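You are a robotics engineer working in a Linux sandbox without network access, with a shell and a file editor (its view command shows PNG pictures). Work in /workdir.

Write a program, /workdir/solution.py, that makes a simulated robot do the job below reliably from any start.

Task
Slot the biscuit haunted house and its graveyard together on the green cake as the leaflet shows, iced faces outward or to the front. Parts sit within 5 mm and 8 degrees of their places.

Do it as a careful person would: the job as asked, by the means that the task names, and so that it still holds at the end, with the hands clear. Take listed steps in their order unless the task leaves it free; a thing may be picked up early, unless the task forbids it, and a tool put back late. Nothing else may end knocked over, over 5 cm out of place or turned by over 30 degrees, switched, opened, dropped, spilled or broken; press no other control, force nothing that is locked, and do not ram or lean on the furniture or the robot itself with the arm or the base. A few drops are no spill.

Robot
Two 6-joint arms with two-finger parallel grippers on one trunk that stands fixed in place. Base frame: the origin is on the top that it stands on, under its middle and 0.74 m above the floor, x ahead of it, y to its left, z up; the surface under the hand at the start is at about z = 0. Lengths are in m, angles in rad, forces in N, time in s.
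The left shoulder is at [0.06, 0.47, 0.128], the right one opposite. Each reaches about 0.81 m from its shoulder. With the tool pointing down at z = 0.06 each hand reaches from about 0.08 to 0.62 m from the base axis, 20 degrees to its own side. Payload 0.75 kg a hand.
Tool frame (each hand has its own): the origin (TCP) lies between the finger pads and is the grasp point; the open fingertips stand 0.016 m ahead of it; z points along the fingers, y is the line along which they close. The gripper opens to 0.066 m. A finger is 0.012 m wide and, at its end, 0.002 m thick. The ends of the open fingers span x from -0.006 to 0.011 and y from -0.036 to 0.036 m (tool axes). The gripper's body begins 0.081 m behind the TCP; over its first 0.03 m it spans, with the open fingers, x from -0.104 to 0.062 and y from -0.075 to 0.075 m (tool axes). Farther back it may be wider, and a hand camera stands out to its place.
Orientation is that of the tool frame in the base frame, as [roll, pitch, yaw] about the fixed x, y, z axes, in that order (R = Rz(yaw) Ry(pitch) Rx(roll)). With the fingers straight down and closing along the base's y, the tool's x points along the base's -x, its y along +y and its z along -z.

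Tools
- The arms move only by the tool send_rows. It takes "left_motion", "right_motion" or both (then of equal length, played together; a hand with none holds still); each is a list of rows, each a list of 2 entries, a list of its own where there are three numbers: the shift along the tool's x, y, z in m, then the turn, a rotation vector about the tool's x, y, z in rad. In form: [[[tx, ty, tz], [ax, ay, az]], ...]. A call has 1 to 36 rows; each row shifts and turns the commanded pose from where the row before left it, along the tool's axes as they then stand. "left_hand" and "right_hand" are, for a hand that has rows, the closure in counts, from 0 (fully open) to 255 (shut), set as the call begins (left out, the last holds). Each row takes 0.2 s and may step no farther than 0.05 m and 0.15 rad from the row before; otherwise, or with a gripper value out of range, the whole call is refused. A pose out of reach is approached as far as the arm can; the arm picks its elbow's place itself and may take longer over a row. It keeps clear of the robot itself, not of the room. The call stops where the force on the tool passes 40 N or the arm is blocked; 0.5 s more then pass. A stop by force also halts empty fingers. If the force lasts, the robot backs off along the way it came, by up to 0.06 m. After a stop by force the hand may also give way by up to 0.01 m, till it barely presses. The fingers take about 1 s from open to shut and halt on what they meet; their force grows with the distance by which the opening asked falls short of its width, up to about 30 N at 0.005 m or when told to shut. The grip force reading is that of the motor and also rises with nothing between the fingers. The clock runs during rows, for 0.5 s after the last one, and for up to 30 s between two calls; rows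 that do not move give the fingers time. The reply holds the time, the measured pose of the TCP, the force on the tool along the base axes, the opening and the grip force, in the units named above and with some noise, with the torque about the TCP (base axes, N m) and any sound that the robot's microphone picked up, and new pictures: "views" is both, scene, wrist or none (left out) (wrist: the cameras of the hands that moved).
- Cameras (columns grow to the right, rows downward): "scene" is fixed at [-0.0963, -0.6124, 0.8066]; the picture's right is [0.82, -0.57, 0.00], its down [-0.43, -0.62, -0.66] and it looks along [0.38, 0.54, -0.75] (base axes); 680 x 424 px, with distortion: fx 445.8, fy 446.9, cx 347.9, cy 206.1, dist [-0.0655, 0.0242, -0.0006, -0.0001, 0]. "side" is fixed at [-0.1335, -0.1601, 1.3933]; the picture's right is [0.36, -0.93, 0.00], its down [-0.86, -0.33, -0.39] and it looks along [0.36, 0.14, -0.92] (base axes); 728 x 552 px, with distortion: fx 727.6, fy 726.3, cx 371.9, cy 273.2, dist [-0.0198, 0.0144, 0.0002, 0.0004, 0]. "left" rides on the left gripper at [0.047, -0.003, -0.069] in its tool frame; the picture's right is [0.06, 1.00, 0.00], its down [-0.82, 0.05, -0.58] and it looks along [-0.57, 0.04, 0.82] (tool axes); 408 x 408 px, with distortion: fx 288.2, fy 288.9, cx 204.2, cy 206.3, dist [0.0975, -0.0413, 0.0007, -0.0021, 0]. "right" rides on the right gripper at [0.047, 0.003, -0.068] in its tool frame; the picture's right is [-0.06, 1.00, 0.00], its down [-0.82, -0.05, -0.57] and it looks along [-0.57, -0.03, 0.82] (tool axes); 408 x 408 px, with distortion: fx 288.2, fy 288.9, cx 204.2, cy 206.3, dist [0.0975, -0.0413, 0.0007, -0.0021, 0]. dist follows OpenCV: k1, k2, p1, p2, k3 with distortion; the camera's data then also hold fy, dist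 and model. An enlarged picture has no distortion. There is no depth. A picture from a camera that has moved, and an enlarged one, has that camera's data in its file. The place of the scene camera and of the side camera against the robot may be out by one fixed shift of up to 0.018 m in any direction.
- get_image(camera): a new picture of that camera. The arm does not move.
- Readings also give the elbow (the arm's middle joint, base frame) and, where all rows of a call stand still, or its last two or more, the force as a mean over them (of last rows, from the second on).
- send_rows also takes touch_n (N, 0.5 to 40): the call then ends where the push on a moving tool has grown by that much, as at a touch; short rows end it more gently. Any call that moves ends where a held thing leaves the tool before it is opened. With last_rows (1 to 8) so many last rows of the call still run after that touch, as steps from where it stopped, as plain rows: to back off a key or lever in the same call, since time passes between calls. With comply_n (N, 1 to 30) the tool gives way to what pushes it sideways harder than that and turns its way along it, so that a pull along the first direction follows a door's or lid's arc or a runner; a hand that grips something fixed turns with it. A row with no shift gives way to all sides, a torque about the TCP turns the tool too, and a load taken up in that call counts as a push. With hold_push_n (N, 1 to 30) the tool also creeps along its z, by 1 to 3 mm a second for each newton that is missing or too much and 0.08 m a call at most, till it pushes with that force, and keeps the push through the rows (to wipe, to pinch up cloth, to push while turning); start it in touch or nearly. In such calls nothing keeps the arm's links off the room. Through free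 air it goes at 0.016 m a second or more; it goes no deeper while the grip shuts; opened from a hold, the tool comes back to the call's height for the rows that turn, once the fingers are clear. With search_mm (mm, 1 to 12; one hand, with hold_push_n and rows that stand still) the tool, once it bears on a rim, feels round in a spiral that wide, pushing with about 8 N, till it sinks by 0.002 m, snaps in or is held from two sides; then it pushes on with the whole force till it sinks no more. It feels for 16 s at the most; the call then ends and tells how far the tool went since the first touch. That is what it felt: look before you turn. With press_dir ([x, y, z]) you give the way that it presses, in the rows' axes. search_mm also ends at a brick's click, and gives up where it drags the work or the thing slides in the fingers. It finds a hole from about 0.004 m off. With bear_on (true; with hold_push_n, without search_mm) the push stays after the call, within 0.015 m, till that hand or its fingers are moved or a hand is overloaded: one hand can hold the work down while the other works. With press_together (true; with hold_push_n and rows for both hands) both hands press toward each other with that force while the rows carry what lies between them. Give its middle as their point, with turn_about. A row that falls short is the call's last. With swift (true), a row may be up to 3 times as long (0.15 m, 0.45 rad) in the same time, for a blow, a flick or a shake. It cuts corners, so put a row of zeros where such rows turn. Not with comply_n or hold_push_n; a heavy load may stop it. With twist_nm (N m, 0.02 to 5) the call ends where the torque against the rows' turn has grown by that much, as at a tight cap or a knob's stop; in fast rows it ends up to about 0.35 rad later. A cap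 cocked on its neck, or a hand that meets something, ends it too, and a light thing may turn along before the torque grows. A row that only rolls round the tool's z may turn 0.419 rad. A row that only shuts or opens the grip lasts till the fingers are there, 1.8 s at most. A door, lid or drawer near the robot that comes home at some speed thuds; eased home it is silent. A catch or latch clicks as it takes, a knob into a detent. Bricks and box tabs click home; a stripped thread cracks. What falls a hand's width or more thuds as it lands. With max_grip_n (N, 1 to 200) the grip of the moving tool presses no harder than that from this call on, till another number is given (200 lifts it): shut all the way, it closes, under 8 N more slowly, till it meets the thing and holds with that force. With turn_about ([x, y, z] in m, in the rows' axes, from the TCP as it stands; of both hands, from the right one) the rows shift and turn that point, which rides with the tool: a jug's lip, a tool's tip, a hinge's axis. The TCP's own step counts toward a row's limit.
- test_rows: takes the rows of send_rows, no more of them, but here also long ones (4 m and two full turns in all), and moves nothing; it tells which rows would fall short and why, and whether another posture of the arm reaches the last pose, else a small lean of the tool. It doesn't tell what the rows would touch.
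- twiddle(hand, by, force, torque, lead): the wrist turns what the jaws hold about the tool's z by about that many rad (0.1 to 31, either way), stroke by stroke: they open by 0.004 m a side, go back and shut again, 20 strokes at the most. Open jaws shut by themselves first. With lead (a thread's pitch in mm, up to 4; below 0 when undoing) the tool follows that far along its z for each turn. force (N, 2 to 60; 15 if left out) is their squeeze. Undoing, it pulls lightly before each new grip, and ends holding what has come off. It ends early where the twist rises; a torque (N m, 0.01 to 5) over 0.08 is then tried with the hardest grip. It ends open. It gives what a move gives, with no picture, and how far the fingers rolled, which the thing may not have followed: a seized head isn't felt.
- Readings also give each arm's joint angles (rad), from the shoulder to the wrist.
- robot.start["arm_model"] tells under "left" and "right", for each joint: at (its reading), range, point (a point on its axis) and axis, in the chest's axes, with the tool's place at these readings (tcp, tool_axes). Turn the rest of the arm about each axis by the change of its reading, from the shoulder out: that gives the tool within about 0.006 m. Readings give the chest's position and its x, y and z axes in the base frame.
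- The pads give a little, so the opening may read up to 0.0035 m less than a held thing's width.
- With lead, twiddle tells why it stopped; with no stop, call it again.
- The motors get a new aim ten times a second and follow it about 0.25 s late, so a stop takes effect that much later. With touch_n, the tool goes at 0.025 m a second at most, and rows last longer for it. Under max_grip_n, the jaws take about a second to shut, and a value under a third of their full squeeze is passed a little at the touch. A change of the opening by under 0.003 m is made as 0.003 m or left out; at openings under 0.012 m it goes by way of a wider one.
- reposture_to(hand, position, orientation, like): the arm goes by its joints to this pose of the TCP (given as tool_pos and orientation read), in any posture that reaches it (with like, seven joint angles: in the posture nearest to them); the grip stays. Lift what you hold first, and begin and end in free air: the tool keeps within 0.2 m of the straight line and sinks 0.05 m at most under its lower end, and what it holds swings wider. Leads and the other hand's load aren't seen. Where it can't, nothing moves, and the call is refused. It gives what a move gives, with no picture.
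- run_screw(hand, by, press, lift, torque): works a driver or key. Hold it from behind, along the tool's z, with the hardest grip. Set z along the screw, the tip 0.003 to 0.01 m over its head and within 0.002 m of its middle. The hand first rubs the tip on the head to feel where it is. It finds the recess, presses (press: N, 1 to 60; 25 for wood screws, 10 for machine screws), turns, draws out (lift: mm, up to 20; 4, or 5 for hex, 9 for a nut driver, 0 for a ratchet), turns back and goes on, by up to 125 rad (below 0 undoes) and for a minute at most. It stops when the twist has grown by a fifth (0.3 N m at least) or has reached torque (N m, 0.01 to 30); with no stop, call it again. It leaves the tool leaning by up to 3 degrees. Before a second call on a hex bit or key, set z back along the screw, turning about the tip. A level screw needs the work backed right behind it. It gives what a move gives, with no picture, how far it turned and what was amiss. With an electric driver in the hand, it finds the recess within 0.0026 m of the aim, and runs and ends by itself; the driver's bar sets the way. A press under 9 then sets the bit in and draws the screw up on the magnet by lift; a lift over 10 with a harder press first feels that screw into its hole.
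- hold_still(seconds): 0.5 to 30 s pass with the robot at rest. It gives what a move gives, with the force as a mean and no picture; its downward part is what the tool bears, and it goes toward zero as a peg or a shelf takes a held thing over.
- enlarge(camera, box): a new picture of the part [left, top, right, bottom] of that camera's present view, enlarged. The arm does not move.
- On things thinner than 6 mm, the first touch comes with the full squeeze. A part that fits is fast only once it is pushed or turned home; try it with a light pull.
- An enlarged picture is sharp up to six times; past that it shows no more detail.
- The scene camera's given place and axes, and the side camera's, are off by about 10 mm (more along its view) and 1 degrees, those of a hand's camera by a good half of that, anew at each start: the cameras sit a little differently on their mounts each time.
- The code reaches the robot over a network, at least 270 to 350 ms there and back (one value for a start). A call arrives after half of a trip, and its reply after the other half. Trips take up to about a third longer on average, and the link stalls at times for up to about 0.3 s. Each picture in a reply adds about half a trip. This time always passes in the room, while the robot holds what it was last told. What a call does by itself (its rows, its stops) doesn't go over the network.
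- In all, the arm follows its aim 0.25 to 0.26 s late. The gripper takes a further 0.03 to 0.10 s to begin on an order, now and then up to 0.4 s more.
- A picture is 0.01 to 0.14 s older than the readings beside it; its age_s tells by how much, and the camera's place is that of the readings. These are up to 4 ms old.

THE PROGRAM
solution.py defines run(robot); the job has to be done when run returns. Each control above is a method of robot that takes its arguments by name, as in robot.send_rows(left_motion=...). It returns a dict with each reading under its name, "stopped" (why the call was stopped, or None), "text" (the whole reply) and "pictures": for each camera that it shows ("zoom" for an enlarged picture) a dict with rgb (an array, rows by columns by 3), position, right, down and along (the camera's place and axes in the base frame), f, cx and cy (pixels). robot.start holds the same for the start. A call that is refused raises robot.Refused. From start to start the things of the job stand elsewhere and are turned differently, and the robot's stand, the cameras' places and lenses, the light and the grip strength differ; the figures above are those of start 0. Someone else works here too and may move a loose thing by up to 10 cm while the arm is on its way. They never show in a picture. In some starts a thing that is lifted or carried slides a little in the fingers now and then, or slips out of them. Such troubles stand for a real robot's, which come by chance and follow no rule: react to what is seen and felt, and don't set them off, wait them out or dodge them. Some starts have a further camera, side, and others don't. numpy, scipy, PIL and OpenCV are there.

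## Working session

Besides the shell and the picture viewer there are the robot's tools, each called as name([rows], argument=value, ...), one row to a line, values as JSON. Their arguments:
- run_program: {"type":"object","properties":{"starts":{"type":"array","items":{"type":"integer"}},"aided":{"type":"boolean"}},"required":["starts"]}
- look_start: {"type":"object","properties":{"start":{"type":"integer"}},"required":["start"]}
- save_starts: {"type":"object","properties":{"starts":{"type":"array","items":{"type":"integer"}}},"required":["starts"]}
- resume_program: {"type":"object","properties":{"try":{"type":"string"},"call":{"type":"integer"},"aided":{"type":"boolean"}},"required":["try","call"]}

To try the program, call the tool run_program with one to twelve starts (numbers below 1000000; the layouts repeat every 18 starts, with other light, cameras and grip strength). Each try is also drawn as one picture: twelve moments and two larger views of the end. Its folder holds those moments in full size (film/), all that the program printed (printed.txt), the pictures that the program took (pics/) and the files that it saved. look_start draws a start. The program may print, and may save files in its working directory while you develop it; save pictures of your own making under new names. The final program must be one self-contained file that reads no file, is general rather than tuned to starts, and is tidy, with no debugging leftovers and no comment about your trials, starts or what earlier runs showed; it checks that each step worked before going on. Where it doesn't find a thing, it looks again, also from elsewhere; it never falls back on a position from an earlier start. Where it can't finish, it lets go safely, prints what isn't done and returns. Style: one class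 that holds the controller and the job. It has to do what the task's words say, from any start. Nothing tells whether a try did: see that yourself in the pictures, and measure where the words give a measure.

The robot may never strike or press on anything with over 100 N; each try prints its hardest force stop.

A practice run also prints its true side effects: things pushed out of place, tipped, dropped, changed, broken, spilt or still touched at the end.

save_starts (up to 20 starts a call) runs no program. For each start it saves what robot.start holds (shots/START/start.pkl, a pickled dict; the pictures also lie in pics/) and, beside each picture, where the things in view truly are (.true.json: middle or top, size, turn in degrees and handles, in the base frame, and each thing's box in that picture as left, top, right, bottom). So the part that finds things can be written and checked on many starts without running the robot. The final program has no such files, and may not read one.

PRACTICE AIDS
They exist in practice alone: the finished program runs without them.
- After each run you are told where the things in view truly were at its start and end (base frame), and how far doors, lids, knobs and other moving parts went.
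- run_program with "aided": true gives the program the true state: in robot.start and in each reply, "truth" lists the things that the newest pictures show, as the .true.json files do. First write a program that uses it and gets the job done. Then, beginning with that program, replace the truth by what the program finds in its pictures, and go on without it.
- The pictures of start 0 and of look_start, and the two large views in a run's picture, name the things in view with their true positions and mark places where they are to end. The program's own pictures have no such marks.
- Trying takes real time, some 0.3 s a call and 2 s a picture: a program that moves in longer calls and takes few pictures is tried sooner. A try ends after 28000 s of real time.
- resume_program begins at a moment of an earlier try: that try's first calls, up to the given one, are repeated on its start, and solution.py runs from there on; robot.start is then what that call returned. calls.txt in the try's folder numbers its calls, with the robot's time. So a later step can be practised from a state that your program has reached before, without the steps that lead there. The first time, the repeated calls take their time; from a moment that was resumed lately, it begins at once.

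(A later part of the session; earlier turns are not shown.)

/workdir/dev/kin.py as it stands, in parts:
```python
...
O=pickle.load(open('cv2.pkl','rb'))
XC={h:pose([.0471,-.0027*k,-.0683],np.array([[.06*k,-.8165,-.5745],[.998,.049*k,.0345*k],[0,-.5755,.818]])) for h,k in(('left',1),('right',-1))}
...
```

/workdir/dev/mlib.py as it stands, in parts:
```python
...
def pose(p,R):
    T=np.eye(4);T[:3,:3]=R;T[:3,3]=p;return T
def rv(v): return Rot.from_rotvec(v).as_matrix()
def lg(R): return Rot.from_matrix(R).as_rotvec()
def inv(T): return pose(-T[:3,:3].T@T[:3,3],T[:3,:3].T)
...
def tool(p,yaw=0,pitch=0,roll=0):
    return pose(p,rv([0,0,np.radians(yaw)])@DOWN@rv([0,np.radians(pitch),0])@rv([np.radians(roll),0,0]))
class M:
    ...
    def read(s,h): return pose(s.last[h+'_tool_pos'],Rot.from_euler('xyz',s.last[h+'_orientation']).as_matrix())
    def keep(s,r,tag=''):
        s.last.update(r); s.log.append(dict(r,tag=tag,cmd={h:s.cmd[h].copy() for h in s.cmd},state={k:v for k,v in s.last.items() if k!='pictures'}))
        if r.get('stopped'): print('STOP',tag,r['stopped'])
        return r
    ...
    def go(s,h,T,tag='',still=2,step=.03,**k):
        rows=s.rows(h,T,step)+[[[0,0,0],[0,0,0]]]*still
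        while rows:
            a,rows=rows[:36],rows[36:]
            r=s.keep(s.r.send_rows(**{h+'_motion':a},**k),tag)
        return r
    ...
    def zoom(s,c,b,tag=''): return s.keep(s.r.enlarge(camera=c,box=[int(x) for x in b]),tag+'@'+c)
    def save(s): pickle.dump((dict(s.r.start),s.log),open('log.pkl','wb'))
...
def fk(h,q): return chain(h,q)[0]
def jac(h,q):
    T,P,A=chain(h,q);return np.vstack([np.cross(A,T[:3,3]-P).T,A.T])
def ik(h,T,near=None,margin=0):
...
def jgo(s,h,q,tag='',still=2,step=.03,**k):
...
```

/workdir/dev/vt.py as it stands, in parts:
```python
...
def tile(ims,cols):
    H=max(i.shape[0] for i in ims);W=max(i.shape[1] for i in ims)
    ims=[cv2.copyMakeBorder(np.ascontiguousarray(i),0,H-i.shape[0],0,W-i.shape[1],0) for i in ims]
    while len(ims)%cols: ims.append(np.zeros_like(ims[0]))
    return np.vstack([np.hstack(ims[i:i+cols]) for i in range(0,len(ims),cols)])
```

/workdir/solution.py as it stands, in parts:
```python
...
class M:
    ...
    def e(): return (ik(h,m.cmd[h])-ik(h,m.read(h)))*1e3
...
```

```bash
cd /workdir; cat $(ls -d runs/*|tail -1)/o.txt
```

```text
POSE [ 741.9 -110.6 1624.5    0.  1627.7 -828.8] [ -3.9 -22.2   1.5   4.   -1.5  -4. ]
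step 0.06 [-1.9  1.3  4.6  5.8  4.1 -0.3] 11.3 [0.7, 0.4, 3.0]
    0.5 [-4.1 -0.2  2.1  5.9  3.8  0.3] 12.7 [1.1, -0.6, 4.2]
    1 [-3.3 -0.4  0.5  4.4  4.3 -0. ] 14.5 [0.6, -1.2, 2.8]
    2 [-4.  -1.2  0.4  4.2  2.4 -0.9] 17.3 [-0.9, -1.6, 1.6]
    4 [-6.2 -2.8 -0.8  6.2  1.6 -1.4] 22.1 [-0.5, -1.5, 0.7]
    8 [-5.4 -4.4 -2.5  4.2  1.4 -0.8] 31.0 [-1.7, -2.2, 0.9]
    16 [-6.1 -6.4 -2.8  4.   1.  -1.8] 47.9 [-1.8, -1.7, 0.1]
step -0.06 [ -7.5 -34.2  -9.8  -0.6  -8.1  -6.4] 49.2 [0.3, 1.6, -5.2]
    0.5 [ -5.6 -32.7  -8.7   0.8  -6.4  -4.3] 50.5 [0.8, 2.7, -5.1]
    1 [ -5.3 -31.6  -7.6  -0.   -6.6  -4. ] 52.3 [1.5, 2.3, -4.4]
    2 [ -4.7 -31.5  -3.6  -0.8  -7.2  -3.4] 55.1 [2.2, 3.3, -3.2]
    4 [ -4.9 -28.3  -3.7   1.7  -4.5  -5.4] 60.0 [3.2, 3.5, -1.3]
    8 [ -3.8 -25.9  -0.9   1.6  -5.4  -4.2] 68.8 [3.8, 3.2, -0.2]
    16 [ -4.  -20.5  -1.5   3.4  -3.8  -4.2] 85.7 [2.9, 3.0, -0.9]
stair 1 [ -1.1 -15.    0.7   3.4  -1.2  -1.5] [6.3, 5.0, 5.3] [-0.15, 0.04, 0.0]
stair 1 [  0.6 -11.5   2.6   4.1   0.1   0.2] [4.3, 2.9, 5.2] [0.03, -0.12, 0.01]
stair 1 [ 2.8 -6.1  1.8 -0.1  2.7  2.1] [2.1, 1.5, 3.2] [0.16, -0.32, -0.01]
stair 1 [-0.7 -1.3  1.   2.  -0.2 -1.7] [-1.6, -2.8, 0.3] [0.23, -0.18, 0.02]
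stair 1 [ 0.8 -2.8  1.8 -0.6 -0.7 -0.5] [1.4, 1.4, 5.2] [-0.08, -0.05, 0.05]
stair 1 [-1.5 -2.7  4.   2.9 -0.3 -3.1] [-1.0, -3.3, 1.8] [0.26, -0.21, 0.06]
stair 1 [-0.6 -0.2  2.4  0.   1.9 -2.5] [-0.4, -0.5, 2.5] [0.12, -0.31, -0.03]
stair 1 [ 1.9 -0.2  1.  -1.9  2.8 -0.5] [-0.6, -0.7, 2.6] [0.27, -0.17, 0.01]
stair -1 [-0.7 -6.8 -3.  -4.  -0.3 -5.2] [-1.1, -0.8, 1.2] [0.0, -0.08, -0.02]
stair -1 [ -3.5 -11.8  -7.   -0.4  -2.2  -7.9] [-1.6, -0.6, -0.8] [0.08, 0.04, -0.1]
stair -1 [ -4.2 -14.9 -12.3  -0.2  -4.   -8.5] [-0.5, 1.2, -2.1] [-0.03, 0.12, -0.04]
stair -1 [ -4.1 -19.6 -15.6  -2.4   2.7  -8.9] [0.4, 2.9, -2.4] [-0.21, 0.22, -0.05]
stair -1 [ -0.6 -26.2 -12.3  -4.9  -2.3   2.6] [-0.9, 0.6, -4.3] [-0.13, 0.1, -0.03]
stair -1 [ -3.1 -29.5 -12.9  -0.1  -3.5  -0.6] [-0.2, 0.4, -4.5] [-0.16, 0.12, -0.01]
stair -1 [ -0.7 -33.5 -14.   -2.8  -3.    2. ] [0.6, 1.4, -6.4] [-0.2, 0.09, -0.03]
stair -1 [ -2.8 -31.2 -13.3   0.8   0.9   0.5] [3.8, 2.3, -3.5] [-0.17, 0.26, -0.01]
stair -1 [ -6.2 -28.3 -16.4   3.2   1.   -4.4] [4.0, 2.6, -2.8] [-0.16, 0.29, -0.02]
stair -1 [ -2.4 -32.7 -10.2   0.2  -1.2   1.5] [-0.7, 2.2, -7.8] [0.04, -0.21, -0.06]
stair -1 [ -2.5 -34.   -7.9   0.6  -4.6  -0.4] [0.7, 1.3, -6.0] [-0.04, 0.2, 0.04]
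stair -1 [ -3.1 -34.8  -7.2  -1.7  -5.5  -0.9] [-0.6, 0.9, -6.1] [-0.09, -0.05, -0.04]
stair 1 [  1.7 -29.3  -2.4  -1.2  -3.5   3.8] [3.8, 3.1, -1.4] [-0.1, 0.17, 0.0]
stair 1 [  2.5 -23.3   0.9  -0.7  -0.4   4.5] [6.1, 6.3, 4.4] [-0.15, 0.03, -0.03]
stair 1 [  4.6 -16.8  -0.1  -0.8   2.7   6.5] [7.3, 4.8, 5.5] [-0.2, 0.09, 0.01]
stair 1 [  2.7 -13.    4.5   1.3   2.5   4.6] [5.3, 3.6, 3.9] [0.1, -0.16, 0.03]
stair 1 [ 0.6 -7.8  2.9  2.2  1.3  2.4] [3.2, 2.1, 5.2] [0.14, -0.15, 0.03]
stair 1 [ 1.1 -2.7  2.1  0.2  2.2  2.6] [1.7, 1.2, 4.4] [-0.01, -0.07, 0.0]
stair 1 [-2.3  1.7 -3.4  1.7  5.2 -0.9] [2.0, 1.1, 4.9] [0.13, 0.01, 0.05]
stair 1 [-0.8  4.1 -6.6  1.3  5.4  0.3] [0.7, 1.1, 5.4] [-0.1, -0.07, 0.01]
POSE [ 982.8  716.   772.8    0.  1652.7 -588. ] [ 5.  -9.2 -6.4 -3.7 -1.3  8.5]
step 0.06 [-1.3 -9.2  4.2  6.7  9.4  1.7] 126.1 [0.5, 1.4, 3.7]
    0.5 [-1.1 -9.4 -0.6  5.4  8.8  2.4] 127.4 [1.9, 1.9, 3.0]
    1 [ -1.8 -10.1  -1.7   5.7   9.9   0.7] 129.3 [1.2, -0.2, 3.7]
    2 [ -1.9 -10.3  -3.6   5.3   9.2   2.4] 132.1 [-0.6, -1.5, 2.9]
    4 [ -2.7 -12.4  -3.9   4.9   8.1   1.2] 137.0 [-2.2, -5.2, 1.0]
    8 [ -3.  -13.4  -6.6   5.    9.6   0.8] 145.9 [-1.6, -4.7, 0.6]
    16 [ -3.7 -18.8  -3.6   3.8   6.5   1.6] 162.7 [-2.8, -3.3, 1.1]
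step -0.06 [ -5.9 -59.8   2.9  -1.6  -8.9  -4.2] 164.2 [3.2, 4.9, -4.8]
    0.5 [ -6.3 -58.9   3.7   0.4  -8.1  -3.4] 165.6 [4.0, 7.0, -2.9]
    1 [ -5.3 -58.4   5.5  -1.2  -7.9  -2.5] 167.4 [4.8, 6.9, -2.5]
    2 [ -6.3 -57.2   7.7   0.7  -8.8  -4.2] 170.3 [5.0, 9.2, -2.2]
    4 [ -5.1 -53.7   7.8  -0.4  -7.2  -4. ] 175.2 [5.0, 8.4, -1.9]
    8 [ -5.  -51.7  13.3  -0.1  -9.7  -3.7] 184.1 [5.2, 7.9, -0.1]
    16 [ -5.3 -42.4   8.6   1.   -5.1  -3.8] 200.8 [2.6, 5.6, -1.2]
stair 1 [ -3.1 -39.4  15.8   2.5  -7.1  -1.7] [3.3, 5.2, 0.6] [0.26, -0.11, 0.02]
stair 1 [ -1.4 -33.9  10.   -0.2  -1.3   1.6] [4.0, 3.6, 0.5] [0.2, -0.23, 0.0]
stair 1 [  1.5 -29.6   9.3   0.7  -3.1   4.1] [8.6, 12.6, 5.5] [-0.12, 0.15, 0.01]
stair 1 [  2.5 -22.3   3.5   2.6  -0.7   5. ] [-4.8, -9.3, -2.4] [0.26, -0.1, 0.05]
stair 1 [  2.6 -19.3   7.9  -0.8  -1.9   4.5] [0.3, 0.1, 2.4] [0.1, -0.17, 0.02]
stair 1 [  2.9 -15.9   6.9   1.6  -1.2   4.6] [1.3, 0.6, 2.1] [0.27, -0.15, 0.04]
stair 1 [  1.3 -10.9   0.3   4.1   1.1   3.7] [3.7, 5.7, 4.8] [0.0, 0.02, 0.04]
stair 1 [ 1.2 -5.1 -6.7  4.3  5.   4.2] [-4.5, -8.1, -0.2] [0.28, -0.2, 0.01]
stair -1 [ -1.4 -10.1  -8.9   3.5  -2.6   1.4] [-11.4, -17.1, -4.2] [0.21, -0.08, 0.02]
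stair -1 [ -3.7 -16.7   0.9   1.8  -8.2  -1.5] [-11.7, -17.3, -3.9] [-0.1, 0.16, -0.02]
stair -1 [ -5.  -22.9   8.1  -0.7  -6.4  -1.3] [5.3, 8.8, 5.5] [-0.21, 0.25, -0.03]
stair -1 [ -2.1 -27.5   3.2  -3.4  -6.3   1.6] [1.9, 4.4, 2.1] [-0.21, 0.2, -0.01]
stair -1 [ -2.3 -29.9   2.3  -4.1  -8.5   2.7] [-9.3, -13.7, -5.6] [0.32, -0.1, 0.0]
stair -1 [ -1.2 -36.7  -0.8   2.4  -2.7  -0.4] [10.6, 15.2, 2.6] [-0.23, 0.19, -0.05]
stair -1 [ -2.9 -38.9  -8.9  -0.1   1.1  -2. ] [6.4, 11.8, 0.5] [-0.21, 0.25, -0.03]
stair -1 [ -2.5 -45.4  -1.2  -1.4  -8.4  -1.5] [-3.8, -3.6, -6.2] [0.15, 0.04, 0.01]
stair -1 [ -1.1 -49.4  -1.3  -2.7  -8.8   0.1] [8.4, 13.6, -0.3] [-0.18, 0.19, -0.04]
stair -1 [ -0.9 -45.3  -9.6  -4.1   1.5   0.7] [17.3, 25.6, 4.3] [-0.2, 0.21, 0.01]
stair -1 [ -3.4 -49.2 -12.6   1.9  -2.   -3.3] [6.5, 10.1, -1.6] [0.03, 0.15, -0.02]
stair -1 [ -1.9 -47.1 -12.7  -0.9  -1.1  -1.6] [9.5, 16.3, 0.2] [-0.23, 0.22, -0.04]
stair 1 [ -0.5 -39.6 -16.9   1.6   9.4  -0.3] [16.9, 24.7, 4.4] [-0.2, 0.22, 0.03]
stair 1 [  1.8 -31.9 -17.    3.4   4.1   0. ] [0.0, -1.3, -4.0] [0.24, -0.11, 0.02]
stair 1 [  3.5 -30.  -12.3  -1.2   4.1   3.2] [12.1, 17.7, 3.9] [-0.25, 0.04, 0.0]
stair 1 [  2.8 -23.9 -13.4   1.5   7.    1.5] [9.7, 13.1, 4.2] [-0.09, 0.09, 0.01]
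stair 1 [  1.7 -19.1 -22.6   3.1  13.8   0.3] [2.4, 2.1, -1.6] [0.17, -0.05, 0.07]
stair 1 [  3.5 -13.4 -19.2  -0.8  11.9   0.5] [5.8, 6.7, 1.9] [0.21, -0.27, 0.01]
stair 1 [  0.   -7.8 -24.2   1.7   8.4  -2.2] [-9.4, -14.9, -4.4] [0.31, -0.16, 0.05]
stair 1 [  0.9  -3.9 -18.8   3.7  10.1  -0.3] [0.7, 1.7, 2.3] [-0.05, 0.06, 0.06]
```

```bash
cd /workdir/dev; cat > /tmp/v.py <<'E'
import sys;sys.path.insert(0,'/workdir/dev')
from mlib import *
np.set_printoptions(precision=1,suppress=True,linewidth=170,formatter={'float':lambda x:'%6.1f'%x})
st,log=pickle.load(open('/workdir/runs/006_start0/log.pkl','rb'));h='right'
def rd(st,h): return pose(st[h+'_tool_pos'],Rot.from_euler('xyz',st[h+'_orientation']).as_matrix())
q0=None
for r in log[4:]:
    s=r['state'];q=np.array(s[h+'_joint angles'])[[0,1,3,4,5,6]];c=ik(h,r['cmd'][h])
    if r['tag']=='repo': q0=c;print()
    if q0 is None: continue
    if 'rows' in r['text'] : print(r['text'][-200:])
    T=rd(s,h)
    print((c-q0)[[0,1,2]]*1e3,(q-q0)*1e3,(ik(h,T)-q)*1e3,(T[:3,3]-r['cmd'][h][:3,3])*1e3)
E
python3 /tmp/v.py | sed -n '1,3p;10,46p'
```

```text
[   0.0    0.0    0.0] [  -5.8    8.0   11.2    3.0   -1.7   -9.0] [   0.8    1.3   -4.7    0.7    3.1    0.5] [   0.9   -2.2   -6.9]
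[  60.0   60.0   60.0] [  61.2   69.0   54.2   54.0   50.3   57.0] [   0.1    0.3    1.6   -0.7    0.3    1.3] [   1.7    1.7   -4.1]
[  -0.0   -0.0    0.0] [   7.2   61.0   -4.8    2.0   10.3    3.0] [  -1.4   -1.2    1.9   -0.4   -1.4    1.2] [  -3.7    0.7  -31.4]
[  -0.0   -0.0    0.0] [   7.2   61.0   -4.8    0.0   10.3    3.0] [  -0.9   -2.1    1.1   -0.4   -2.2    0.4] [  -3.4    0.9  -30.7]
[  -0.0   -0.0    0.0] [   5.2   59.0   -6.8    0.0    9.3    3.0] [   0.1   -0.6    1.3    1.2   -1.3   -0.5] [  -3.0    1.1  -29.9]
[  -0.0   -0.0    0.0] [   5.2   57.0   -8.8    0.0    9.3    3.0] [   1.1    0.2    1.2   -0.7   -0.4    1.2] [  -3.0    1.4  -28.6]
[  -0.0   -0.0    0.0] [   5.2   54.0   -8.8    0.0    9.3    3.0] [  -0.1   -0.3    1.0    0.4   -2.1    1.0] [  -2.4    1.5  -26.7]
[  -0.0   -0.0    0.0] [   5.2   50.0   -9.8   -2.0    7.3    3.0] [  -0.2    1.7   -3.5    2.1    2.4    0.7] [  -2.0    1.9  -24.0]
[  -0.0   -0.0    0.0] [   5.2   43.0   -9.8   -2.0    7.3    3.0] [   0.1   -0.6    1.2    1.0   -2.2    0.8] [  -1.9    2.0  -20.4]
[   2.0    5.0    4.0] [   5.2   43.0   -9.8   -2.0    7.3    3.0] [  -0.1    1.4   -2.0    1.5    1.8    0.7] [  -0.2    1.9  -16.6]
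[   4.0   10.0    8.0] [   5.2   43.0   -2.8    3.0    7.3    2.0] [   0.2    0.9    0.9    1.2   -1.9    0.4] [   0.1    1.7  -15.3]
[   6.0   15.0   12.0] [   5.2   45.0    4.2    5.0    7.3    2.0] [  -0.7   -0.4   -1.5    0.3    1.8   -0.1] [   1.3    0.3  -13.2]
[   8.0   20.0   16.0] [   7.2   43.0    9.2    5.0   12.3    3.0] [  -1.8   -0.7    3.4    0.4   -3.5   -0.0] [   1.8   -0.8  -10.9]
[  10.0   25.0   20.0] [   8.2   45.0   11.2   10.0   12.3    5.0] [  -0.8   -0.7    0.9    0.8   -0.4    0.5] [   1.5    0.1   -8.0]
[  12.0   30.0   24.0] [   8.2   45.0   18.2   10.0   12.3    5.0] [   0.9    0.9   -1.0    0.4    0.9    2.4] [   2.0   -0.3   -6.5]
[  14.0   35.0   28.0] [  12.2   47.0   28.2   10.0   12.3   10.0] [   0.5   -1.1   -0.5   -0.1    0.6    0.3] [   1.3   -0.7   -5.8]
[  16.0   40.0   32.0] [  15.2   47.0   37.2   10.0   14.3   12.0] [  -0.4   -1.9    1.5    1.7   -3.3   -0.2] [   1.0   -1.2   -4.7]
[  14.0   35.0   28.0] [  15.2   47.0   33.2   10.0   19.3   12.0] [   0.2   -1.9    3.8    0.5   -2.7    0.6] [  -1.4   -2.0   -7.9]
[  12.0   30.0   24.0] [  15.2   47.0   23.2   10.0   21.3   12.0] [   0.5   -0.3   -0.1    0.2   -1.0    1.5] [  -2.3   -0.6   -8.5]
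[  10.0   25.0   20.0] [  15.2   47.0   12.2   10.0   16.3   12.0] [  -0.2    0.9   -0.3    0.7    0.2   -0.7] [  -2.4    1.5   -9.8]
[   8.0   20.0   16.0] [  10.2   47.0   14.2   10.0   14.3    5.0] [  -0.1    0.5   -1.4    1.4    0.0    1.4] [  -2.0    0.2  -13.7]
[   6.0   15.0   12.0] [   8.2   47.0    7.2   10.0   17.3    3.0] [   0.0   -2.1    2.5    0.1   -2.7    0.3] [  -2.5   -0.1  -15.3]
[   4.0   10.0    8.0] [   5.2   47.0    9.2    2.0    5.3    3.0] [   0.0   -0.3   -0.4   -0.4    1.5    1.4] [  -0.7   -0.6  -19.9]
[   2.0    5.0    4.0] [   5.2   45.0   11.2    2.0    3.3    3.0] [  -0.3   -1.1    1.8    0.1   -2.4    1.0] [  -2.2   -0.4  -23.6]
[  -0.0   -0.0    0.0] [   3.2   45.0    4.2    0.0    7.3    0.0] [  -0.7    0.4   -3.0    1.4    1.2    1.5] [  -2.4   -0.7  -24.8]
[  -2.0   -5.0   -4.0] [   0.2   43.0   -1.8    0.0    5.3   -4.0] [  -1.1    1.4   -0.8    0.7    1.6    1.9] [  -2.0   -0.9  -27.1]
[  -4.0  -10.0   -8.0] [  -3.8   34.0    2.2    0.0   -4.7   -5.0] [   0.6    1.3   -0.6    0.1   -0.8    0.3] [  -1.7   -0.2  -27.4]
[  -6.0  -15.0  -12.0] [  -3.8   33.0    2.2   -7.0   -4.7   -5.0] [   1.2    1.2   -1.6   -0.9    0.8    2.3] [  -2.5   -1.0  -30.5]
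[  -8.0  -20.0  -16.0] [  -5.8   26.0    0.2   -7.0   -8.7   -7.0] [  -0.3    1.1   -3.5   -0.1    1.9    0.6] [  -2.0   -0.8  -29.4]
[  -6.0  -15.0  -12.0] [  -5.8   26.0    4.2   -7.0  -13.7   -7.0] [   0.3   -1.4    0.8   -0.6   -1.6    1.3] [  -0.4   -0.6  -26.6]
[  -4.0  -10.0   -8.0] [  -5.8   24.0    4.2   -7.0   -4.7   -5.0] [  -0.1   -2.1    4.8   -0.4   -3.3    1.0] [   0.3   -2.5  -22.3]
[  -2.0   -5.0   -4.0] [  -5.8   24.0    9.2   -2.0   -6.7   -5.0] [   0.3    1.0   -0.8    1.2    0.7   -0.2] [   0.7   -1.9  -19.9]
[  -0.0   -0.0    0.0] [  -1.8   24.0   12.2   -2.0   -6.7   -2.0] [  -1.0   -0.1    1.3    0.5   -0.3    0.5] [   1.0   -1.8  -16.9]
[   2.0    5.0    4.0] [   0.2   24.0   26.2   -2.0  -10.7    2.0] [   0.1    0.1    0.4    0.9   -1.0   -0.3] [   0.5   -2.0  -17.0]
[   4.0   10.0    8.0] [   1.2   24.0   26.2    3.0   -6.7    2.0] [  -0.7   -0.5    1.0    1.8   -1.1    1.5] [   0.7   -1.9  -12.9]
[   6.0   15.0   12.0] [   5.2   24.0   33.2    3.0    2.3    7.0] [   0.8   -1.2    3.0    1.3   -4.6    1.2] [  -1.3   -2.6  -11.3]
[   8.0   20.0   16.0] [   7.2   26.0   32.2    3.0    0.3    7.0] [  -0.1   -2.1    2.7    1.3   -2.4    1.3] [   0.2   -2.0   -7.6]
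```

```bash
cd /workdir; cp dev/mlib.py solution.py; cat >> solution.py <<'E'
def run(robot):
    np.set_printoptions(linewidth=170,formatter={'float':lambda x:'%6.1f'%x})
    m=M(robot);f=open('o.txt','w');h='right'
    T=m.cmd['left'].copy();T[2,3]=.3;m.go('left',T);m.jgo('left',ik('left',tool([.3,.47,.3])))
    T=tool([.36,-.02,.14],90,0);m.jgo(h,ik(h,T));q0=ik(h,T)
    def show(t):
        q=np.array(m.last[h+'_joint angles'])[[0,1,3,4,5,6]];F=np.array(m.last[h+'_mean force'])
        print(t,(ik(h,m.cmd[h])-q0)[:3]*1e3,(q-q0)*1e3,(m.read(h)[:3,3]-m.cmd[h][:3,3])*1e3,F,jac(h,q)[:3,:3].T@F,file=f)
    m.keep(robot.hold_still(seconds=20));show('hold')
    for i in range(4): m.go(h,T,still=3);show('zero')
    for i in range(14): T=T.copy();T[1,3]+=.00015;m.go(h,T,still=3);show('y   ')
    for i in range(14): T=T.copy();T[1,3]-=.0003;m.go(h,T,still=3);show('-y  ')
    for i in range(10): T=T.copy();T[2,3]-=.002;m.go(h,T,still=3);show('-z  ')
    print(robot.test_rows(right_motion=[[[.01234,0,0],[0,0,.0123]]])['text'],file=f)
    for i in range(4):
        p=m.zoom(h,[0,0,408,408])['pictures']['zoom'];print(list(p['position']),list(p['along']),p['f'],p['cx'],p['cy'],file=f)
    m.save()
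E
```

```text
(no output)
```

run_program(starts=[0])

```text
start 0: the program ran to its end; ended at 102 s after 51 calls; force stops 0; side effects: none; picture: runs/007_start0/film.png
truly, at the start (base frame, m): gingerbread house front middle [0.432, 0.345, 0.078], turned -91.0 degrees; gingerbread side wall middle [0.283, 0.41, 0.047], turned -91.0 degrees; gingerbread side wall middle [0.281, 0.286, 0.047], turned -91.0 degrees; split tree biscuit middle [0.358, 0.406, 0.057], turned -91.0 degrees; pointed tree biscuit middle [0.356, 0.286, 0.055], turned -91.0 degrees; ghost biscuit middle [0.211, 0.257, 0.041], turned -91.0 degrees; gravestone biscuit middle [0.214, 0.445, 0.035], turned -91.0 degrees; gravestone biscuit middle [0.213, 0.383, 0.035], turned -91.0 degrees; gravestone biscuit middle [0.212, 0.321, 0.035], turned -91.0 degrees; plain gingerbread gable middle [0.45, -0.32, 0.078], turned -90.0 degrees; bat biscuit middle [0.285, -0.32, 0.041], turned -90.0 degrees; roof biscuit middle [0.34, -0.32, 0.053], turned -90.0 degrees; roof biscuit middle [0.395, -0.32, 0.053], turned -90.0 degrees; sugar pumpkin middle [0.304, -0.503, 0.023], turned -19.0 degrees; fence biscuit middle [0.23, -0.235, 0.032], turned -90.0 degrees; fence biscuit middle [0.23, -0.328, 0.032], turned -90.0 degrees
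truly, at the end (base frame, m): gingerbread house front middle [0.432, 0.345, 0.078], turned -91.0 degrees; gingerbread side wall middle [0.283, 0.41, 0.047], turned -91.0 degrees; gingerbread side wall middle [0.281, 0.286, 0.047], turned -91.0 degrees; split tree biscuit middle [0.358, 0.406, 0.057], turned -91.0 degrees; pointed tree biscuit middle [0.356, 0.286, 0.055], turned -91.0 degrees; ghost biscuit middle [0.211, 0.257, 0.041], turned -91.0 degrees; gravestone biscuit middle [0.214, 0.445, 0.035], turned -91.0 degrees; gravestone biscuit middle [0.213, 0.383, 0.035], turned -91.0 degrees; gravestone biscuit middle [0.212, 0.321, 0.035], turned -91.0 degrees; plain gingerbread gable middle [0.45, -0.32, 0.078], turned -90.0 degrees; bat biscuit middle [0.285, -0.32, 0.041], turned -90.0 degrees; roof biscuit middle [0.34, -0.32, 0.053], turned -90.0 degrees; roof biscuit middle [0.395, -0.32, 0.053], turned -90.0 degrees; sugar pumpkin middle [0.304, -0.503, 0.023], turned -19.0 degrees; fence biscuit middle [0.23, -0.235, 0.032], turned -90.0 degrees; fence biscuit middle [0.23, -0.328, 0.032], turned -90.0 degrees
```

```bash
cd /workdir; cat $(ls -d runs/*|tail -1)/o.txt | sed 's/np.float64//g'
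```

```text
hold [   0.0    0.0   -0.0] [   0.2    7.0   -9.8    0.0   10.3    3.0] [   0.1   -0.2   -0.7] [  -7.1  -10.9   -2.3] [  -0.1    1.1    2.9]
zero [   0.0    0.0    0.0] [   0.2    8.0   -9.8    0.0   10.3    3.0] [   0.1   -0.1   -0.9] [  -3.6   -5.9   -0.7] [  -0.2    0.3    1.4]
zero [   0.0    0.0    0.0] [   0.2    8.0   -9.8    0.0   10.3    3.0] [   0.1   -0.1   -1.0] [  -3.6   -5.5   -0.2] [  -0.1    0.0    1.2]
zero [   0.0    0.0    0.0] [   0.2    8.0   -9.8    0.0   10.3    3.0] [   0.1   -0.1   -1.2] [  -3.2   -5.1   -0.3] [  -0.1    0.1    1.1]
zero [   0.0    0.0    0.0] [   0.2    8.0   -9.8    0.0   10.3    3.0] [   0.0    0.1   -1.5] [  -3.0   -4.9   -0.1] [  -0.1    0.0    1.0]
y    [   0.2    0.7   -1.4] [   0.2    8.0   -9.8    0.0   10.3    3.0] [   0.0   -0.1   -1.6] [  -2.9   -4.2   -0.1] [   0.0   -0.0    0.9]
y    [   0.3    1.5   -2.7] [   0.2   10.0   -9.8    0.0   10.3    3.0] [   0.0   -0.2   -1.8] [  -1.7   -3.1    0.6] [  -0.1   -0.3    0.5]
y    [   0.5    2.2   -4.1] [   0.2   10.0  -11.8    0.0   10.3    3.0] [   0.0   -0.2   -1.4] [ -11.8  -18.1   -5.5] [  -0.1    2.8    5.4]
y    [   0.6    3.0   -5.4] [   0.2   10.0  -13.8    0.0   10.3    3.0] [   0.1   -0.0   -1.3] [ -11.8  -18.0   -5.5] [  -0.1    2.8    5.4]
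y    [   0.8    3.7   -6.8] [   0.2   10.0  -15.8    0.0   10.3    3.0] [   0.0   -0.3   -1.2] [ -10.7  -16.1   -4.8] [  -0.0    2.4    4.8]
y    [   0.9    4.5   -8.2] [   0.2   12.0  -15.8    0.0   10.3    3.0] [   0.0   -0.2   -1.2] [  -8.9  -14.0   -4.3] [  -0.2    2.1    4.2]
y    [   1.1    5.3   -9.5] [   1.2   12.0  -16.8    0.0   10.3    3.0] [   0.0   -0.3   -1.3] [  -3.5   -6.3   -0.2] [  -0.3    0.0    1.3]
y    [   1.2    6.0  -10.9] [   1.2   12.0  -16.8    0.0   10.3    3.0] [  -0.1   -0.3   -1.5] [  -3.2   -5.4   -0.3] [  -0.2    0.1    1.2]
y    [   1.4    6.8  -12.3] [   1.2   14.0   -9.8    0.0    9.3    3.0] [  -0.2   -0.7   -3.6] [   6.1    8.9    5.7] [  -0.1   -3.0   -3.6]
y    [   1.5    7.5  -13.7] [   1.2   14.0   -9.8    0.0    9.3    3.0] [  -0.3   -0.8   -3.9] [   0.8    0.3    1.8] [  -0.3   -1.0   -0.7]
y    [   1.7    8.3  -15.0] [   1.2   14.0   -9.8    0.0    9.3    3.0] [  -0.3   -0.9   -3.9] [ -11.5  -17.5   -5.8] [  -0.1    3.0    5.4]
y    [   1.8    9.1  -16.4] [   1.2   14.0  -11.8    0.0    9.3    3.0] [  -0.2   -0.7   -3.4] [ -12.5  -19.5   -6.6] [  -0.2    3.4    6.0]
y    [   2.0    9.8  -17.8] [   1.2   14.0  -16.8    0.0   12.3    3.0] [  -0.4   -0.4   -2.1] [ -13.4  -20.1   -6.4] [  -0.0    3.2    6.1]
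y    [   2.1   10.6  -19.2] [   1.2   14.0  -18.8    0.0   12.3    3.0] [  -0.4   -0.3   -2.0] [ -11.6  -18.2   -5.7] [  -0.2    2.8    5.4]
-y   [   1.8    9.1  -16.4] [   1.2   15.0  -20.8    0.0   12.3    3.0] [  -0.4    0.1   -2.0] [  -2.9   -4.5    0.5] [  -0.0   -0.3    0.8]
-y   [   1.5    7.5  -13.7] [   1.2   15.0  -20.8    0.0   12.3    3.0] [  -0.4    0.5   -2.1] [  -7.0  -10.7   -3.1] [  -0.1    1.6    3.1]
-y   [   1.2    6.0  -10.9] [   1.2   15.0  -20.8    0.0   12.3    3.0] [  -0.4    0.8   -2.1] [  -6.8   -9.8   -3.1] [   0.1    1.6    3.0]
-y   [   0.9    4.5   -8.2] [   1.2   15.0  -20.8    0.0   12.3    3.0] [  -0.4    1.2   -2.2] [  -5.7   -9.0   -2.5] [  -0.1    1.3    2.6]
-y   [   0.6    3.0   -5.4] [   1.2   15.0  -22.8    0.0   12.3    3.0] [  -0.3    1.5   -2.2] [  -6.7   -9.4   -2.9] [   0.2    1.4    2.8]
-y   [   0.3    1.5   -2.7] [   1.2   17.0  -20.8    0.0   14.3    3.0] [  -0.1    1.1   -3.0] [   5.2    8.3    5.0] [   0.2   -2.6   -3.2]
-y   [   0.0    0.0    0.0] [   1.2   17.0  -18.8    0.0   14.3    3.0] [  -0.1    1.2   -3.4] [   4.9    7.8    4.6] [   0.1   -2.4   -3.0]
-y   [  -0.3   -1.5    2.7] [   1.2   17.0  -16.8    0.0   12.3    3.0] [  -0.2    1.3   -3.7] [   4.3    6.4    4.0] [   0.0   -2.1   -2.5]
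-y   [  -0.6   -3.0    5.4] [   1.2   17.0  -13.8    0.0   10.3    2.0] [  -0.6    1.1   -5.5] [   6.9   11.2    5.5] [   0.2   -2.9   -4.0]
-y   [  -0.9   -4.4    8.0] [   1.2   17.0   -2.8    0.0    5.3    2.0] [  -0.6    0.8   -8.5] [   8.7   13.9    5.5] [   0.2   -2.9   -4.6]
-y   [  -1.2   -5.9   10.7] [   1.2   17.0    4.2    0.0    2.3    2.0] [  -0.9    0.5  -10.5] [  10.3   15.3    4.8] [  -0.1   -2.6   -4.8]
-y   [  -1.5   -7.4   13.3] [   1.2   17.0    5.2    0.0    0.3    2.0] [  -0.8    1.0  -10.8] [   9.6   14.8    4.8] [   0.1   -2.6   -4.6]
-y   [  -1.9   -8.8   16.0] [   1.2   17.0    7.2    0.0    0.3    2.0] [  -0.9    1.2  -11.0] [   8.6   13.2    4.2] [   0.1   -2.3   -4.1]
-y   [  -2.2  -10.3   18.6] [   1.2   17.0    7.2    0.0    0.3    2.0] [  -0.8    1.3  -10.9] [   2.4    4.7    0.4] [   0.3   -0.2   -1.1]
-z   [  -2.2  -11.1   26.7] [   0.2   17.0   11.2    0.0   -3.7    2.0] [  -0.9    1.6  -10.0] [   9.4   14.7    4.9] [   0.1   -2.6   -4.6]
-z   [  -2.2  -11.8   34.7] [   0.2   15.0   12.2    0.0   -6.7    2.0] [  -0.7    1.8   -8.5] [   4.3    7.0    2.3] [   0.1   -1.2   -2.2]
-z   [  -2.2  -12.4   42.5] [   0.2   17.0   25.2    0.0  -18.7    2.0] [  -0.5    2.0  -10.0] [   8.7   14.0    4.7] [   0.3   -2.6   -4.5]
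-z   [  -2.2  -13.0   50.1] [   0.2   17.0   30.2    0.0  -24.7    2.0] [  -0.1    1.8   -9.7] [   8.7   14.1    4.8] [   0.3   -2.7   -4.6]
-z   [  -2.2  -13.4   57.6] [   0.2   17.0   39.2    0.0  -32.7    2.0] [  -0.1    1.6  -10.3] [   9.1   14.0    4.7] [   0.1   -2.7   -4.6]
-z   [  -2.2  -13.8   65.0] [   0.2   17.0   46.2    0.0  -39.7    2.0] [  -0.3    1.4  -10.7] [   9.4   14.6    4.7] [   0.1   -2.7   -4.8]
-z   [  -2.2  -14.1   72.2] [   0.2   15.0   54.2    0.0  -45.7    2.0] [  -0.4    1.2  -10.7] [   9.5   15.1    4.3] [   0.2   -2.5   -4.8]
-z   [  -2.2  -14.3   79.3] [   0.2   15.0   63.2    0.0  -53.7    2.0] [  -0.5    1.1  -11.3] [  10.3   15.7    4.3] [   0.1   -2.6   -5.0]
-z   [  -2.2  -14.5   86.2] [   0.2   15.0   70.2    0.0  -59.7    2.0] [  -0.6    0.9  -11.5] [  10.7   16.2    4.0] [   0.0   -2.5   -5.1]
-z   [  -2.2  -14.6   93.0] [   0.2   15.0   80.2    0.0  -65.7    2.0] [  -0.8    0.2  -12.3] [   6.8   10.4    1.5] [   0.0   -1.0   -3.0]
every row is in reach
[(0.358), (-0.067), (0.1768)] [(0.022), (0.555), (-0.8316)] 298.7 203.3 206.4
[(0.358), (-0.067), (0.1769)] [(0.022), (0.5551), (-0.8315)] 298.7 203.3 206.4
[(0.358), (-0.0671), (0.1769)] [(0.0221), (0.5552), (-0.8315)] 298.7 203.3 206.4
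[(0.358), (-0.0671), (0.177)] [(0.0221), (0.5553), (-0.8314)] 298.7 203.3 206.4
```

```bash
cd /workdir; cp dev/mlib.py solution.py; cat >> solution.py <<'E'
def run(robot):
    np.set_printoptions(linewidth=170,formatter={'float':lambda x:'%5.1f'%x})
    m=M(robot);f=open('o.txt','w');h='right'
    T=m.cmd['left'].copy();T[2,3]=.3;m.go('left',T);m.jgo('left',ik('left',tool([.3,.47,.3])))
    T=tool([.36,-.02,.14],90,0);m.jgo(h,ik(h,T));q0=ik(h,T)
    def show(t):
        q=np.array(m.last[h+'_joint angles'])[[0,1,3,4,5,6]];F=np.array(m.last[h+'_mean force'])
        print(t,(ik(h,m.cmd[h])-q0)[[0,1,2,4]]*1e3,(q-q0)*1e3,jac(h,q)[:3,:3].T@F,file=f)
    m.keep(robot.hold_still(seconds=20));show('hold')
    for i in range(8): T=T.copy();T[1,3]+=1e-5*(-1)**i;m.go(h,T,still=2);show('tiny')
    for i in range(8): T=T.copy();T[1,3]+=1e-4*(-1)**i;m.go(h,T,still=2);show('.1mm')
    for i in range(8):
        rows=[[[0,0,0],[0,0,.05]],[[0,0,0],[0,0,-.05]]]+[[[0,0,0],[0,0,0]]]*2
        m.keep(robot.send_rows(right_motion=rows));show('roll')
    for i in range(8):
        rows=[[[0,0,-.002],[0,0,0]],[[0,0,.002],[0,0,0]]]+[[[0,0,0],[0,0,0]]]*2
        m.keep(robot.send_rows(right_motion=rows));show('z2mm')
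    q=q0.copy()
    for i in range(10): q=q+[0,0,0,0,0,.01];m.jgo(h,q);show('j6  ')
    for i in range(10): q=q+[.002,0,0,0,0,0];m.jgo(h,q);show('j1  ')
    m.save()
E
```

```text
(no output)
```

run_program(starts=[0])

```text
start 0: the program ran to its end; ended at 109 s after 56 calls; force stops 0; side effects: none; picture: runs/008_start0/film.png
truly, at the start (base frame, m): gingerbread house front middle [0.432, 0.345, 0.078], turned -91.0 degrees; gingerbread side wall middle [0.283, 0.41, 0.047], turned -91.0 degrees; gingerbread side wall middle [0.281, 0.286, 0.047], turned -91.0 degrees; split tree biscuit middle [0.358, 0.406, 0.057], turned -91.0 degrees; pointed tree biscuit middle [0.356, 0.286, 0.055], turned -91.0 degrees; ghost biscuit middle [0.211, 0.257, 0.041], turned -91.0 degrees; gravestone biscuit middle [0.214, 0.445, 0.035], turned -91.0 degrees; gravestone biscuit middle [0.213, 0.383, 0.035], turned -91.0 degrees; gravestone biscuit middle [0.212, 0.321, 0.035], turned -91.0 degrees; plain gingerbread gable middle [0.45, -0.32, 0.078], turned -90.0 degrees; bat biscuit middle [0.285, -0.32, 0.041], turned -90.0 degrees; roof biscuit middle [0.34, -0.32, 0.053], turned -90.0 degrees; roof biscuit middle [0.395, -0.32, 0.053], turned -90.0 degrees; sugar pumpkin middle [0.304, -0.503, 0.023], turned -19.0 degrees; fence biscuit middle [0.23, -0.235, 0.032], turned -90.0 degrees; fence biscuit middle [0.23, -0.328, 0.032], turned -90.0 degrees
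truly, at the end (base frame, m): gingerbread house front middle [0.432, 0.345, 0.078], turned -91.0 degrees; gingerbread side wall middle [0.283, 0.41, 0.047], turned -91.0 degrees; gingerbread side wall middle [0.281, 0.286, 0.047], turned -91.0 degrees; split tree biscuit middle [0.358, 0.406, 0.057], turned -91.0 degrees; pointed tree biscuit middle [0.356, 0.286, 0.055], turned -91.0 degrees; ghost biscuit middle [0.211, 0.257, 0.041], turned -91.0 degrees; gravestone biscuit middle [0.214, 0.445, 0.035], turned -91.0 degrees; gravestone biscuit middle [0.213, 0.383, 0.035], turned -91.0 degrees; gravestone biscuit middle [0.212, 0.321, 0.035], turned -91.0 degrees; plain gingerbread gable middle [0.45, -0.32, 0.078], turned -90.0 degrees; bat biscuit middle [0.285, -0.32, 0.041], turned -90.0 degrees; roof biscuit middle [0.34, -0.32, 0.053], turned -90.0 degrees; roof biscuit middle [0.395, -0.32, 0.053], turned -90.0 degrees; sugar pumpkin middle [0.304, -0.503, 0.023], turned -19.0 degrees; fence biscuit middle [0.23, -0.235, 0.032], turned -90.0 degrees; fence biscuit middle [0.23, -0.328, 0.032], turned -90.0 degrees
```

```bash
cd /workdir; cat $(ls -d runs/*|tail -1)/o.txt | sed 's/np.float64//g'
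```

```text
hold [  0.0   0.0  -0.0   0.0] [  0.2   7.0  -9.8   0.0  10.3   3.0] [ -0.1   1.1   2.9]
tiny [  0.0   0.0  -0.1   0.0] [  0.2   8.0  -9.8   0.0  10.3   3.0] [ -0.2   0.3   1.4]
tiny [  0.0   0.0   0.0   0.0] [  0.2   8.0  -9.8   0.0  10.3   3.0] [ -0.1   0.0   1.2]
tiny [  0.0   0.0  -0.1   0.0] [  0.2   8.0  -9.8   0.0  10.3   3.0] [ -0.1   0.1   1.2]
tiny [  0.0   0.0   0.0   0.0] [  0.2   8.0  -9.8   0.0  10.3   3.0] [  0.1  -0.0   1.0]
tiny [  0.0   0.0  -0.1   0.0] [  0.2   8.0  -9.8   0.0  10.3   3.0] [  0.0   0.0   1.0]
tiny [  0.0   0.0   0.0   0.0] [  0.2  10.0  -9.8   0.0  10.3   3.0] [ -0.0   0.0   0.9]
tiny [  0.0   0.0  -0.1   0.0] [  0.2  10.0  -9.8   0.0  10.3   3.0] [ -0.0   0.0   0.9]
tiny [  0.0   0.0   0.0   0.0] [  0.2  10.0  -9.8   0.0  10.3   3.0] [ -0.1   0.2   0.9]
.1mm [  0.1   0.5  -0.9   0.4] [  0.2  10.0  -9.8   0.0  10.3   3.0] [ -0.1  -0.1   0.8]
.1mm [  0.0   0.0   0.0   0.0] [  0.2  10.0  -9.8   0.0  10.3   3.0] [  0.0  -0.1   0.8]
.1mm [  0.1   0.5  -0.9   0.4] [  0.2  12.0  -2.8   0.0   5.3   3.0] [ -0.1  -2.7  -3.5]
.1mm [  0.0   0.0   0.0   0.0] [  0.2  12.0  -1.8   0.0   5.3   3.0] [ -0.1  -2.4  -3.3]
.1mm [  0.1   0.5  -0.9   0.4] [  0.2  12.0  -1.8   0.0   5.3   3.0] [ -0.0  -2.1  -2.9]
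.1mm [  0.0   0.0   0.0   0.0] [  0.2  12.0   0.2   0.0   5.3   3.0] [ -0.1  -1.7  -2.3]
.1mm [  0.1   0.5  -0.9   0.4] [  0.2  12.0   0.2   0.0   5.3   3.0] [ -0.0  -1.5  -1.9]
.1mm [  0.0   0.0   0.0   0.0] [  0.2  12.0   0.2   0.0   5.3   3.0] [  0.1  -1.3  -1.5]
roll [  0.0   0.0   0.0   0.0] [  0.2  12.0   0.2   0.0   3.3   3.0] [ -0.1  -2.1  -2.6]
roll [  0.0   0.0   0.0   0.0] [  0.2  12.0   2.2   0.0   3.3  -2.0] [ -0.2  -0.0  -0.0]
roll [  0.0   0.0   0.0   0.0] [  0.2  12.0   2.2   0.0   3.3   5.0] [  0.1  -0.1  -0.1]
roll [  0.0   0.0   0.0   0.0] [  0.2  10.0   0.2   0.0   5.3   3.0] [  0.1   3.3   5.4]
roll [  0.0   0.0   0.0   0.0] [  0.2  12.0  -2.8   0.0   5.3   2.0] [  0.2   2.4   3.9]
roll [  0.0   0.0   0.0   0.0] [  0.2  12.0  -1.8   0.0   2.3   5.0] [  0.1  -2.9  -4.0]
roll [  0.0   0.0   0.0   0.0] [  0.2  12.0  -6.8   0.0   5.3   3.0] [  0.0  -2.3  -2.5]
roll [  0.0   0.0   0.0   0.0] [  0.2  12.0  -4.8   0.0   7.3   5.0] [ -0.3  -1.3  -1.5]
z2mm [  0.0   0.0   0.0   0.0] [  0.2  12.0  -9.8   0.0  12.3   3.0] [  0.3  -1.9  -2.0]
z2mm [  0.0   0.0   0.0   0.0] [  0.2  12.0  -9.8   0.0  14.3   3.0] [ -0.2   0.2   1.2]
z2mm [  0.0   0.0   0.0   0.0] [  0.2  12.0  -9.8   0.0  14.3   3.0] [ -0.1  -0.9  -0.5]
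z2mm [  0.0   0.0   0.0   0.0] [  0.2  12.0  -8.8   0.0  10.3   3.0] [  0.0  -2.7  -3.0]
z2mm [  0.0   0.0   0.0   0.0] [  0.2  14.0  -2.8   0.0  10.3   3.0] [ -0.2  -1.6  -2.1]
z2mm [  0.0   0.0   0.0   0.0] [  0.2  14.0  -2.8   0.0   9.3   3.0] [ -0.3  -2.1  -2.6]
z2mm [  0.0   0.0   0.0   0.0] [  0.2  14.0  -2.8   0.0  10.3   3.0] [ -0.1   0.3   0.5]
z2mm [  0.0   0.0   0.0   0.0] [  0.2  14.0  -2.8   0.0  12.3   3.0] [ -0.3   3.0   4.9]
j6   [  0.0   0.0  -0.0   0.0] [  1.2  14.0 -13.8   0.0  10.3  10.0] [ -0.1   1.1   2.6]
j6   [  0.0   0.0  -0.0   0.0] [  1.2  14.0 -11.8   0.0  14.3  16.0] [ -0.1   3.3   5.6]
j6   [  0.0   0.0  -0.0   0.0] [  1.2  14.0  -2.8  -2.0   2.3  28.0] [ -0.1  -2.1  -2.9]
j6   [  0.0   0.0  -0.0   0.0] [  1.2  14.0  -1.8  -2.0   2.3  33.0] [  0.0  -0.1  -0.2]
j6   [  0.0   0.0  -0.0   0.0] [  1.2  14.0  -1.8  -2.0   2.3  43.0] [ -0.2  -0.2  -0.2]
j6   [  0.0   0.0  -0.0   0.0] [  1.2  14.0  -1.8  -2.0   2.3  59.0] [  0.1  -0.2  -0.2]
j6   [  0.0   0.0  -0.0   0.0] [  1.2  14.0  -1.8  -2.0   2.3  64.0] [ -0.0  -0.2  -0.2]
j6   [  0.0   0.0  -0.0   0.0] [  1.2  14.0  -1.8  -2.0   2.3  75.0] [ -0.2  -0.3  -0.3]
j6   [  0.0   0.0  -0.0   0.0] [  1.2  14.0  -1.8  -2.0   2.3  85.0] [ -0.1  -2.3  -3.9]
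j6   [  0.0   0.0  -0.0   0.0] [  1.2  14.0   0.2  -2.0   5.3  96.0] [ -0.1   2.9   4.3]
j1   [  2.0   0.0   0.0  -0.0] [  1.2  14.0  -9.8  -2.0   9.3  98.0] [ -0.2   3.5   5.8]
j1   [  4.0   0.0   0.0  -0.0] [  1.2  14.0 -11.8  -2.0  10.3  99.0] [ -0.3   0.0   0.6]
j1   [  6.0   0.0  -0.0   0.0] [  3.2  14.0 -11.8  -2.0  10.3 101.0] [ -0.4   0.4   1.2]
j1   [  8.0   0.0   0.0  -0.0] [  5.2  14.0 -11.8  -2.0  16.3  99.0] [ -0.1   2.1   3.6]
j1   [ 10.0   0.0   0.0  -0.0] [  7.2  15.0 -13.8  -2.0  16.3  99.0] [ -0.3  -1.6  -1.8]
j1   [ 12.0   0.0  -0.0   0.0] [  8.2  15.0 -13.8  -2.0  16.3  99.0] [ -0.3   0.0   0.8]
j1   [ 14.0   0.0   0.0  -0.0] [ 12.2  15.0 -11.8  -2.0  10.3  99.0] [ -0.2  -2.6  -3.6]
j1   [ 16.0   0.0   0.0  -0.0] [ 14.2  15.0  -6.8  -2.0   9.3  99.0] [ -0.3  -2.8  -4.2]
j1   [ 18.0   0.0   0.0  -0.0] [ 17.2  15.0   0.2  -2.0   5.3  99.0] [ -0.4  -2.1  -3.4]
j1   [ 20.0   0.0   0.0  -0.0] [ 17.2  15.0   0.2  -2.0   5.3  99.0] [ -0.3  -0.7  -1.5]
```

```bash
cd /workdir/dev
cat > kin2.py <<'E'
from kin import *
for s in O:
    A={}
    for h in XC:
        V=[v for v in O[s] if v[0]==h and v[4]=='view']
        Xr=[inv(rd(v[3],h))@v[1] for v in V];X=pose(np.mean([x[:3,3] for x in Xr],0),Rot.from_matrix([x[:3,:3] for x in Xr]).mean().as_matrix())
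        A[h]=(V,X,[ik(h,v[1]@inv(X)) for v in V])
    def err(x):
        C=pose(np.array([.387,.04,.022])+x[:3],rv([0,0,x[3]]));o=[]
        for k,h in enumerate(A):
            V,X,Q=A[h];y=x[5+15*k:20+15*k]
            for v,q in zip(V,Q):
                a=inv(C)@pose(y[12:15],np.eye(3))@fk(h,q+y[:6])@upd(X,y[6:12]);b=v[2].copy();b[:3,3]*=1+x[4]
                o.append(np.r_[(a@[0,0,.25,1]-b@[0,0,.25,1])[:3],lg(a[:3,:3]@b[:3,:3].T)])
        return np.array(o)
    for sb in(1e-5,.005):
      for ss in(1e-6,.1):
        f=lambda x:np.r_[(err(x)*np.r_[[4e3]*3,[1000]*3]).ravel(),x/np.r_[.1,.1,.01,.3,ss,np.tile(np.r_[[.05]*6,[.005]*3,[.01]*3,[sb]*3],2)]]
        r=least_squares(f,np.zeros(35),x_scale=.001,loss='soft_l1');e=err(r.x);x=r.x*1e3
        print(s,'rms',e[:,:3].std(0)*1e3,np.degrees(e[:,3:].std(0)),'cake',x[:5],'base',x[17:20],x[32:35])
    print(x[5:17],x[20:32])
E
python3 kin2.py
```

```text
0 rms [0.26 0.26 0.39] [0.08 0.1  0.03] cake [-10.21   3.44  -3.56  -6.81   0.  ] base [-0. -0. -0.] [0. 0. 0.]
0 rms [0.26 0.26 0.39] [0.08 0.1  0.03] cake [-10.19   3.44  -3.57  -6.81   0.15] base [-0. -0. -0.] [0. 0. 0.]
0 rms [0.22 0.24 0.35] [0.07 0.1  0.03] cake [-9.73  3.62 -2.33 -6.22 -0.  ] base [-0.19 -1.12 -0.1 ] [0.21 1.11 0.67]
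0 rms [0.21 0.23 0.36] [0.07 0.1  0.03] cake [-9.82  3.58 -2.28 -6.18 -0.97] base [-0.19 -1.16 -0.09] [0.21 1.15 0.65]
[-13.59   9.31  -8.88  38.76  25.41 -12.73  -0.37   3.63  -3.56  -3.72   0.74  -0.  ] [-6.15 -0.13  1.65 -4.36 35.08  9.35  1.62  1.37  0.01  1.52 -4.41 -2.85]
5 rms [0.26 0.36 0.57] [0.07 0.07 0.08] cake [-8.89  4.32  0.15 -3.71 -0.  ] base [-0.  0.  0.] [ 0. -0. -0.]
5 rms [0.25 0.36 0.57] [0.07 0.07 0.08] cake [-9.07  4.28  0.21 -3.74 -1.58] base [-0.  0.  0.] [ 0. -0. -0.]
5 rms [0.24 0.32 0.46] [0.05 0.07 0.06] cake [-9.41  4.61 -1.56 -4.21 -0.  ] base [-0.18  2.16  0.42] [ 0.2  -2.17 -0.04]
5 rms [0.24 0.32 0.47] [0.05 0.07 0.06] cake [-9.45  4.61 -1.53 -4.21 -0.42] base [-0.18  2.14  0.42] [ 0.2  -2.16 -0.04]
[  0.37  -1.1    3.52 -21.07  -7.39  -6.25   3.06   2.16   1.06  -1.71  -3.38  -3.34] [-19.84 -10.82   3.28  64.     7.65  -0.46  -0.09  -2.84  -5.26   2.56   5.44   3.56]
```

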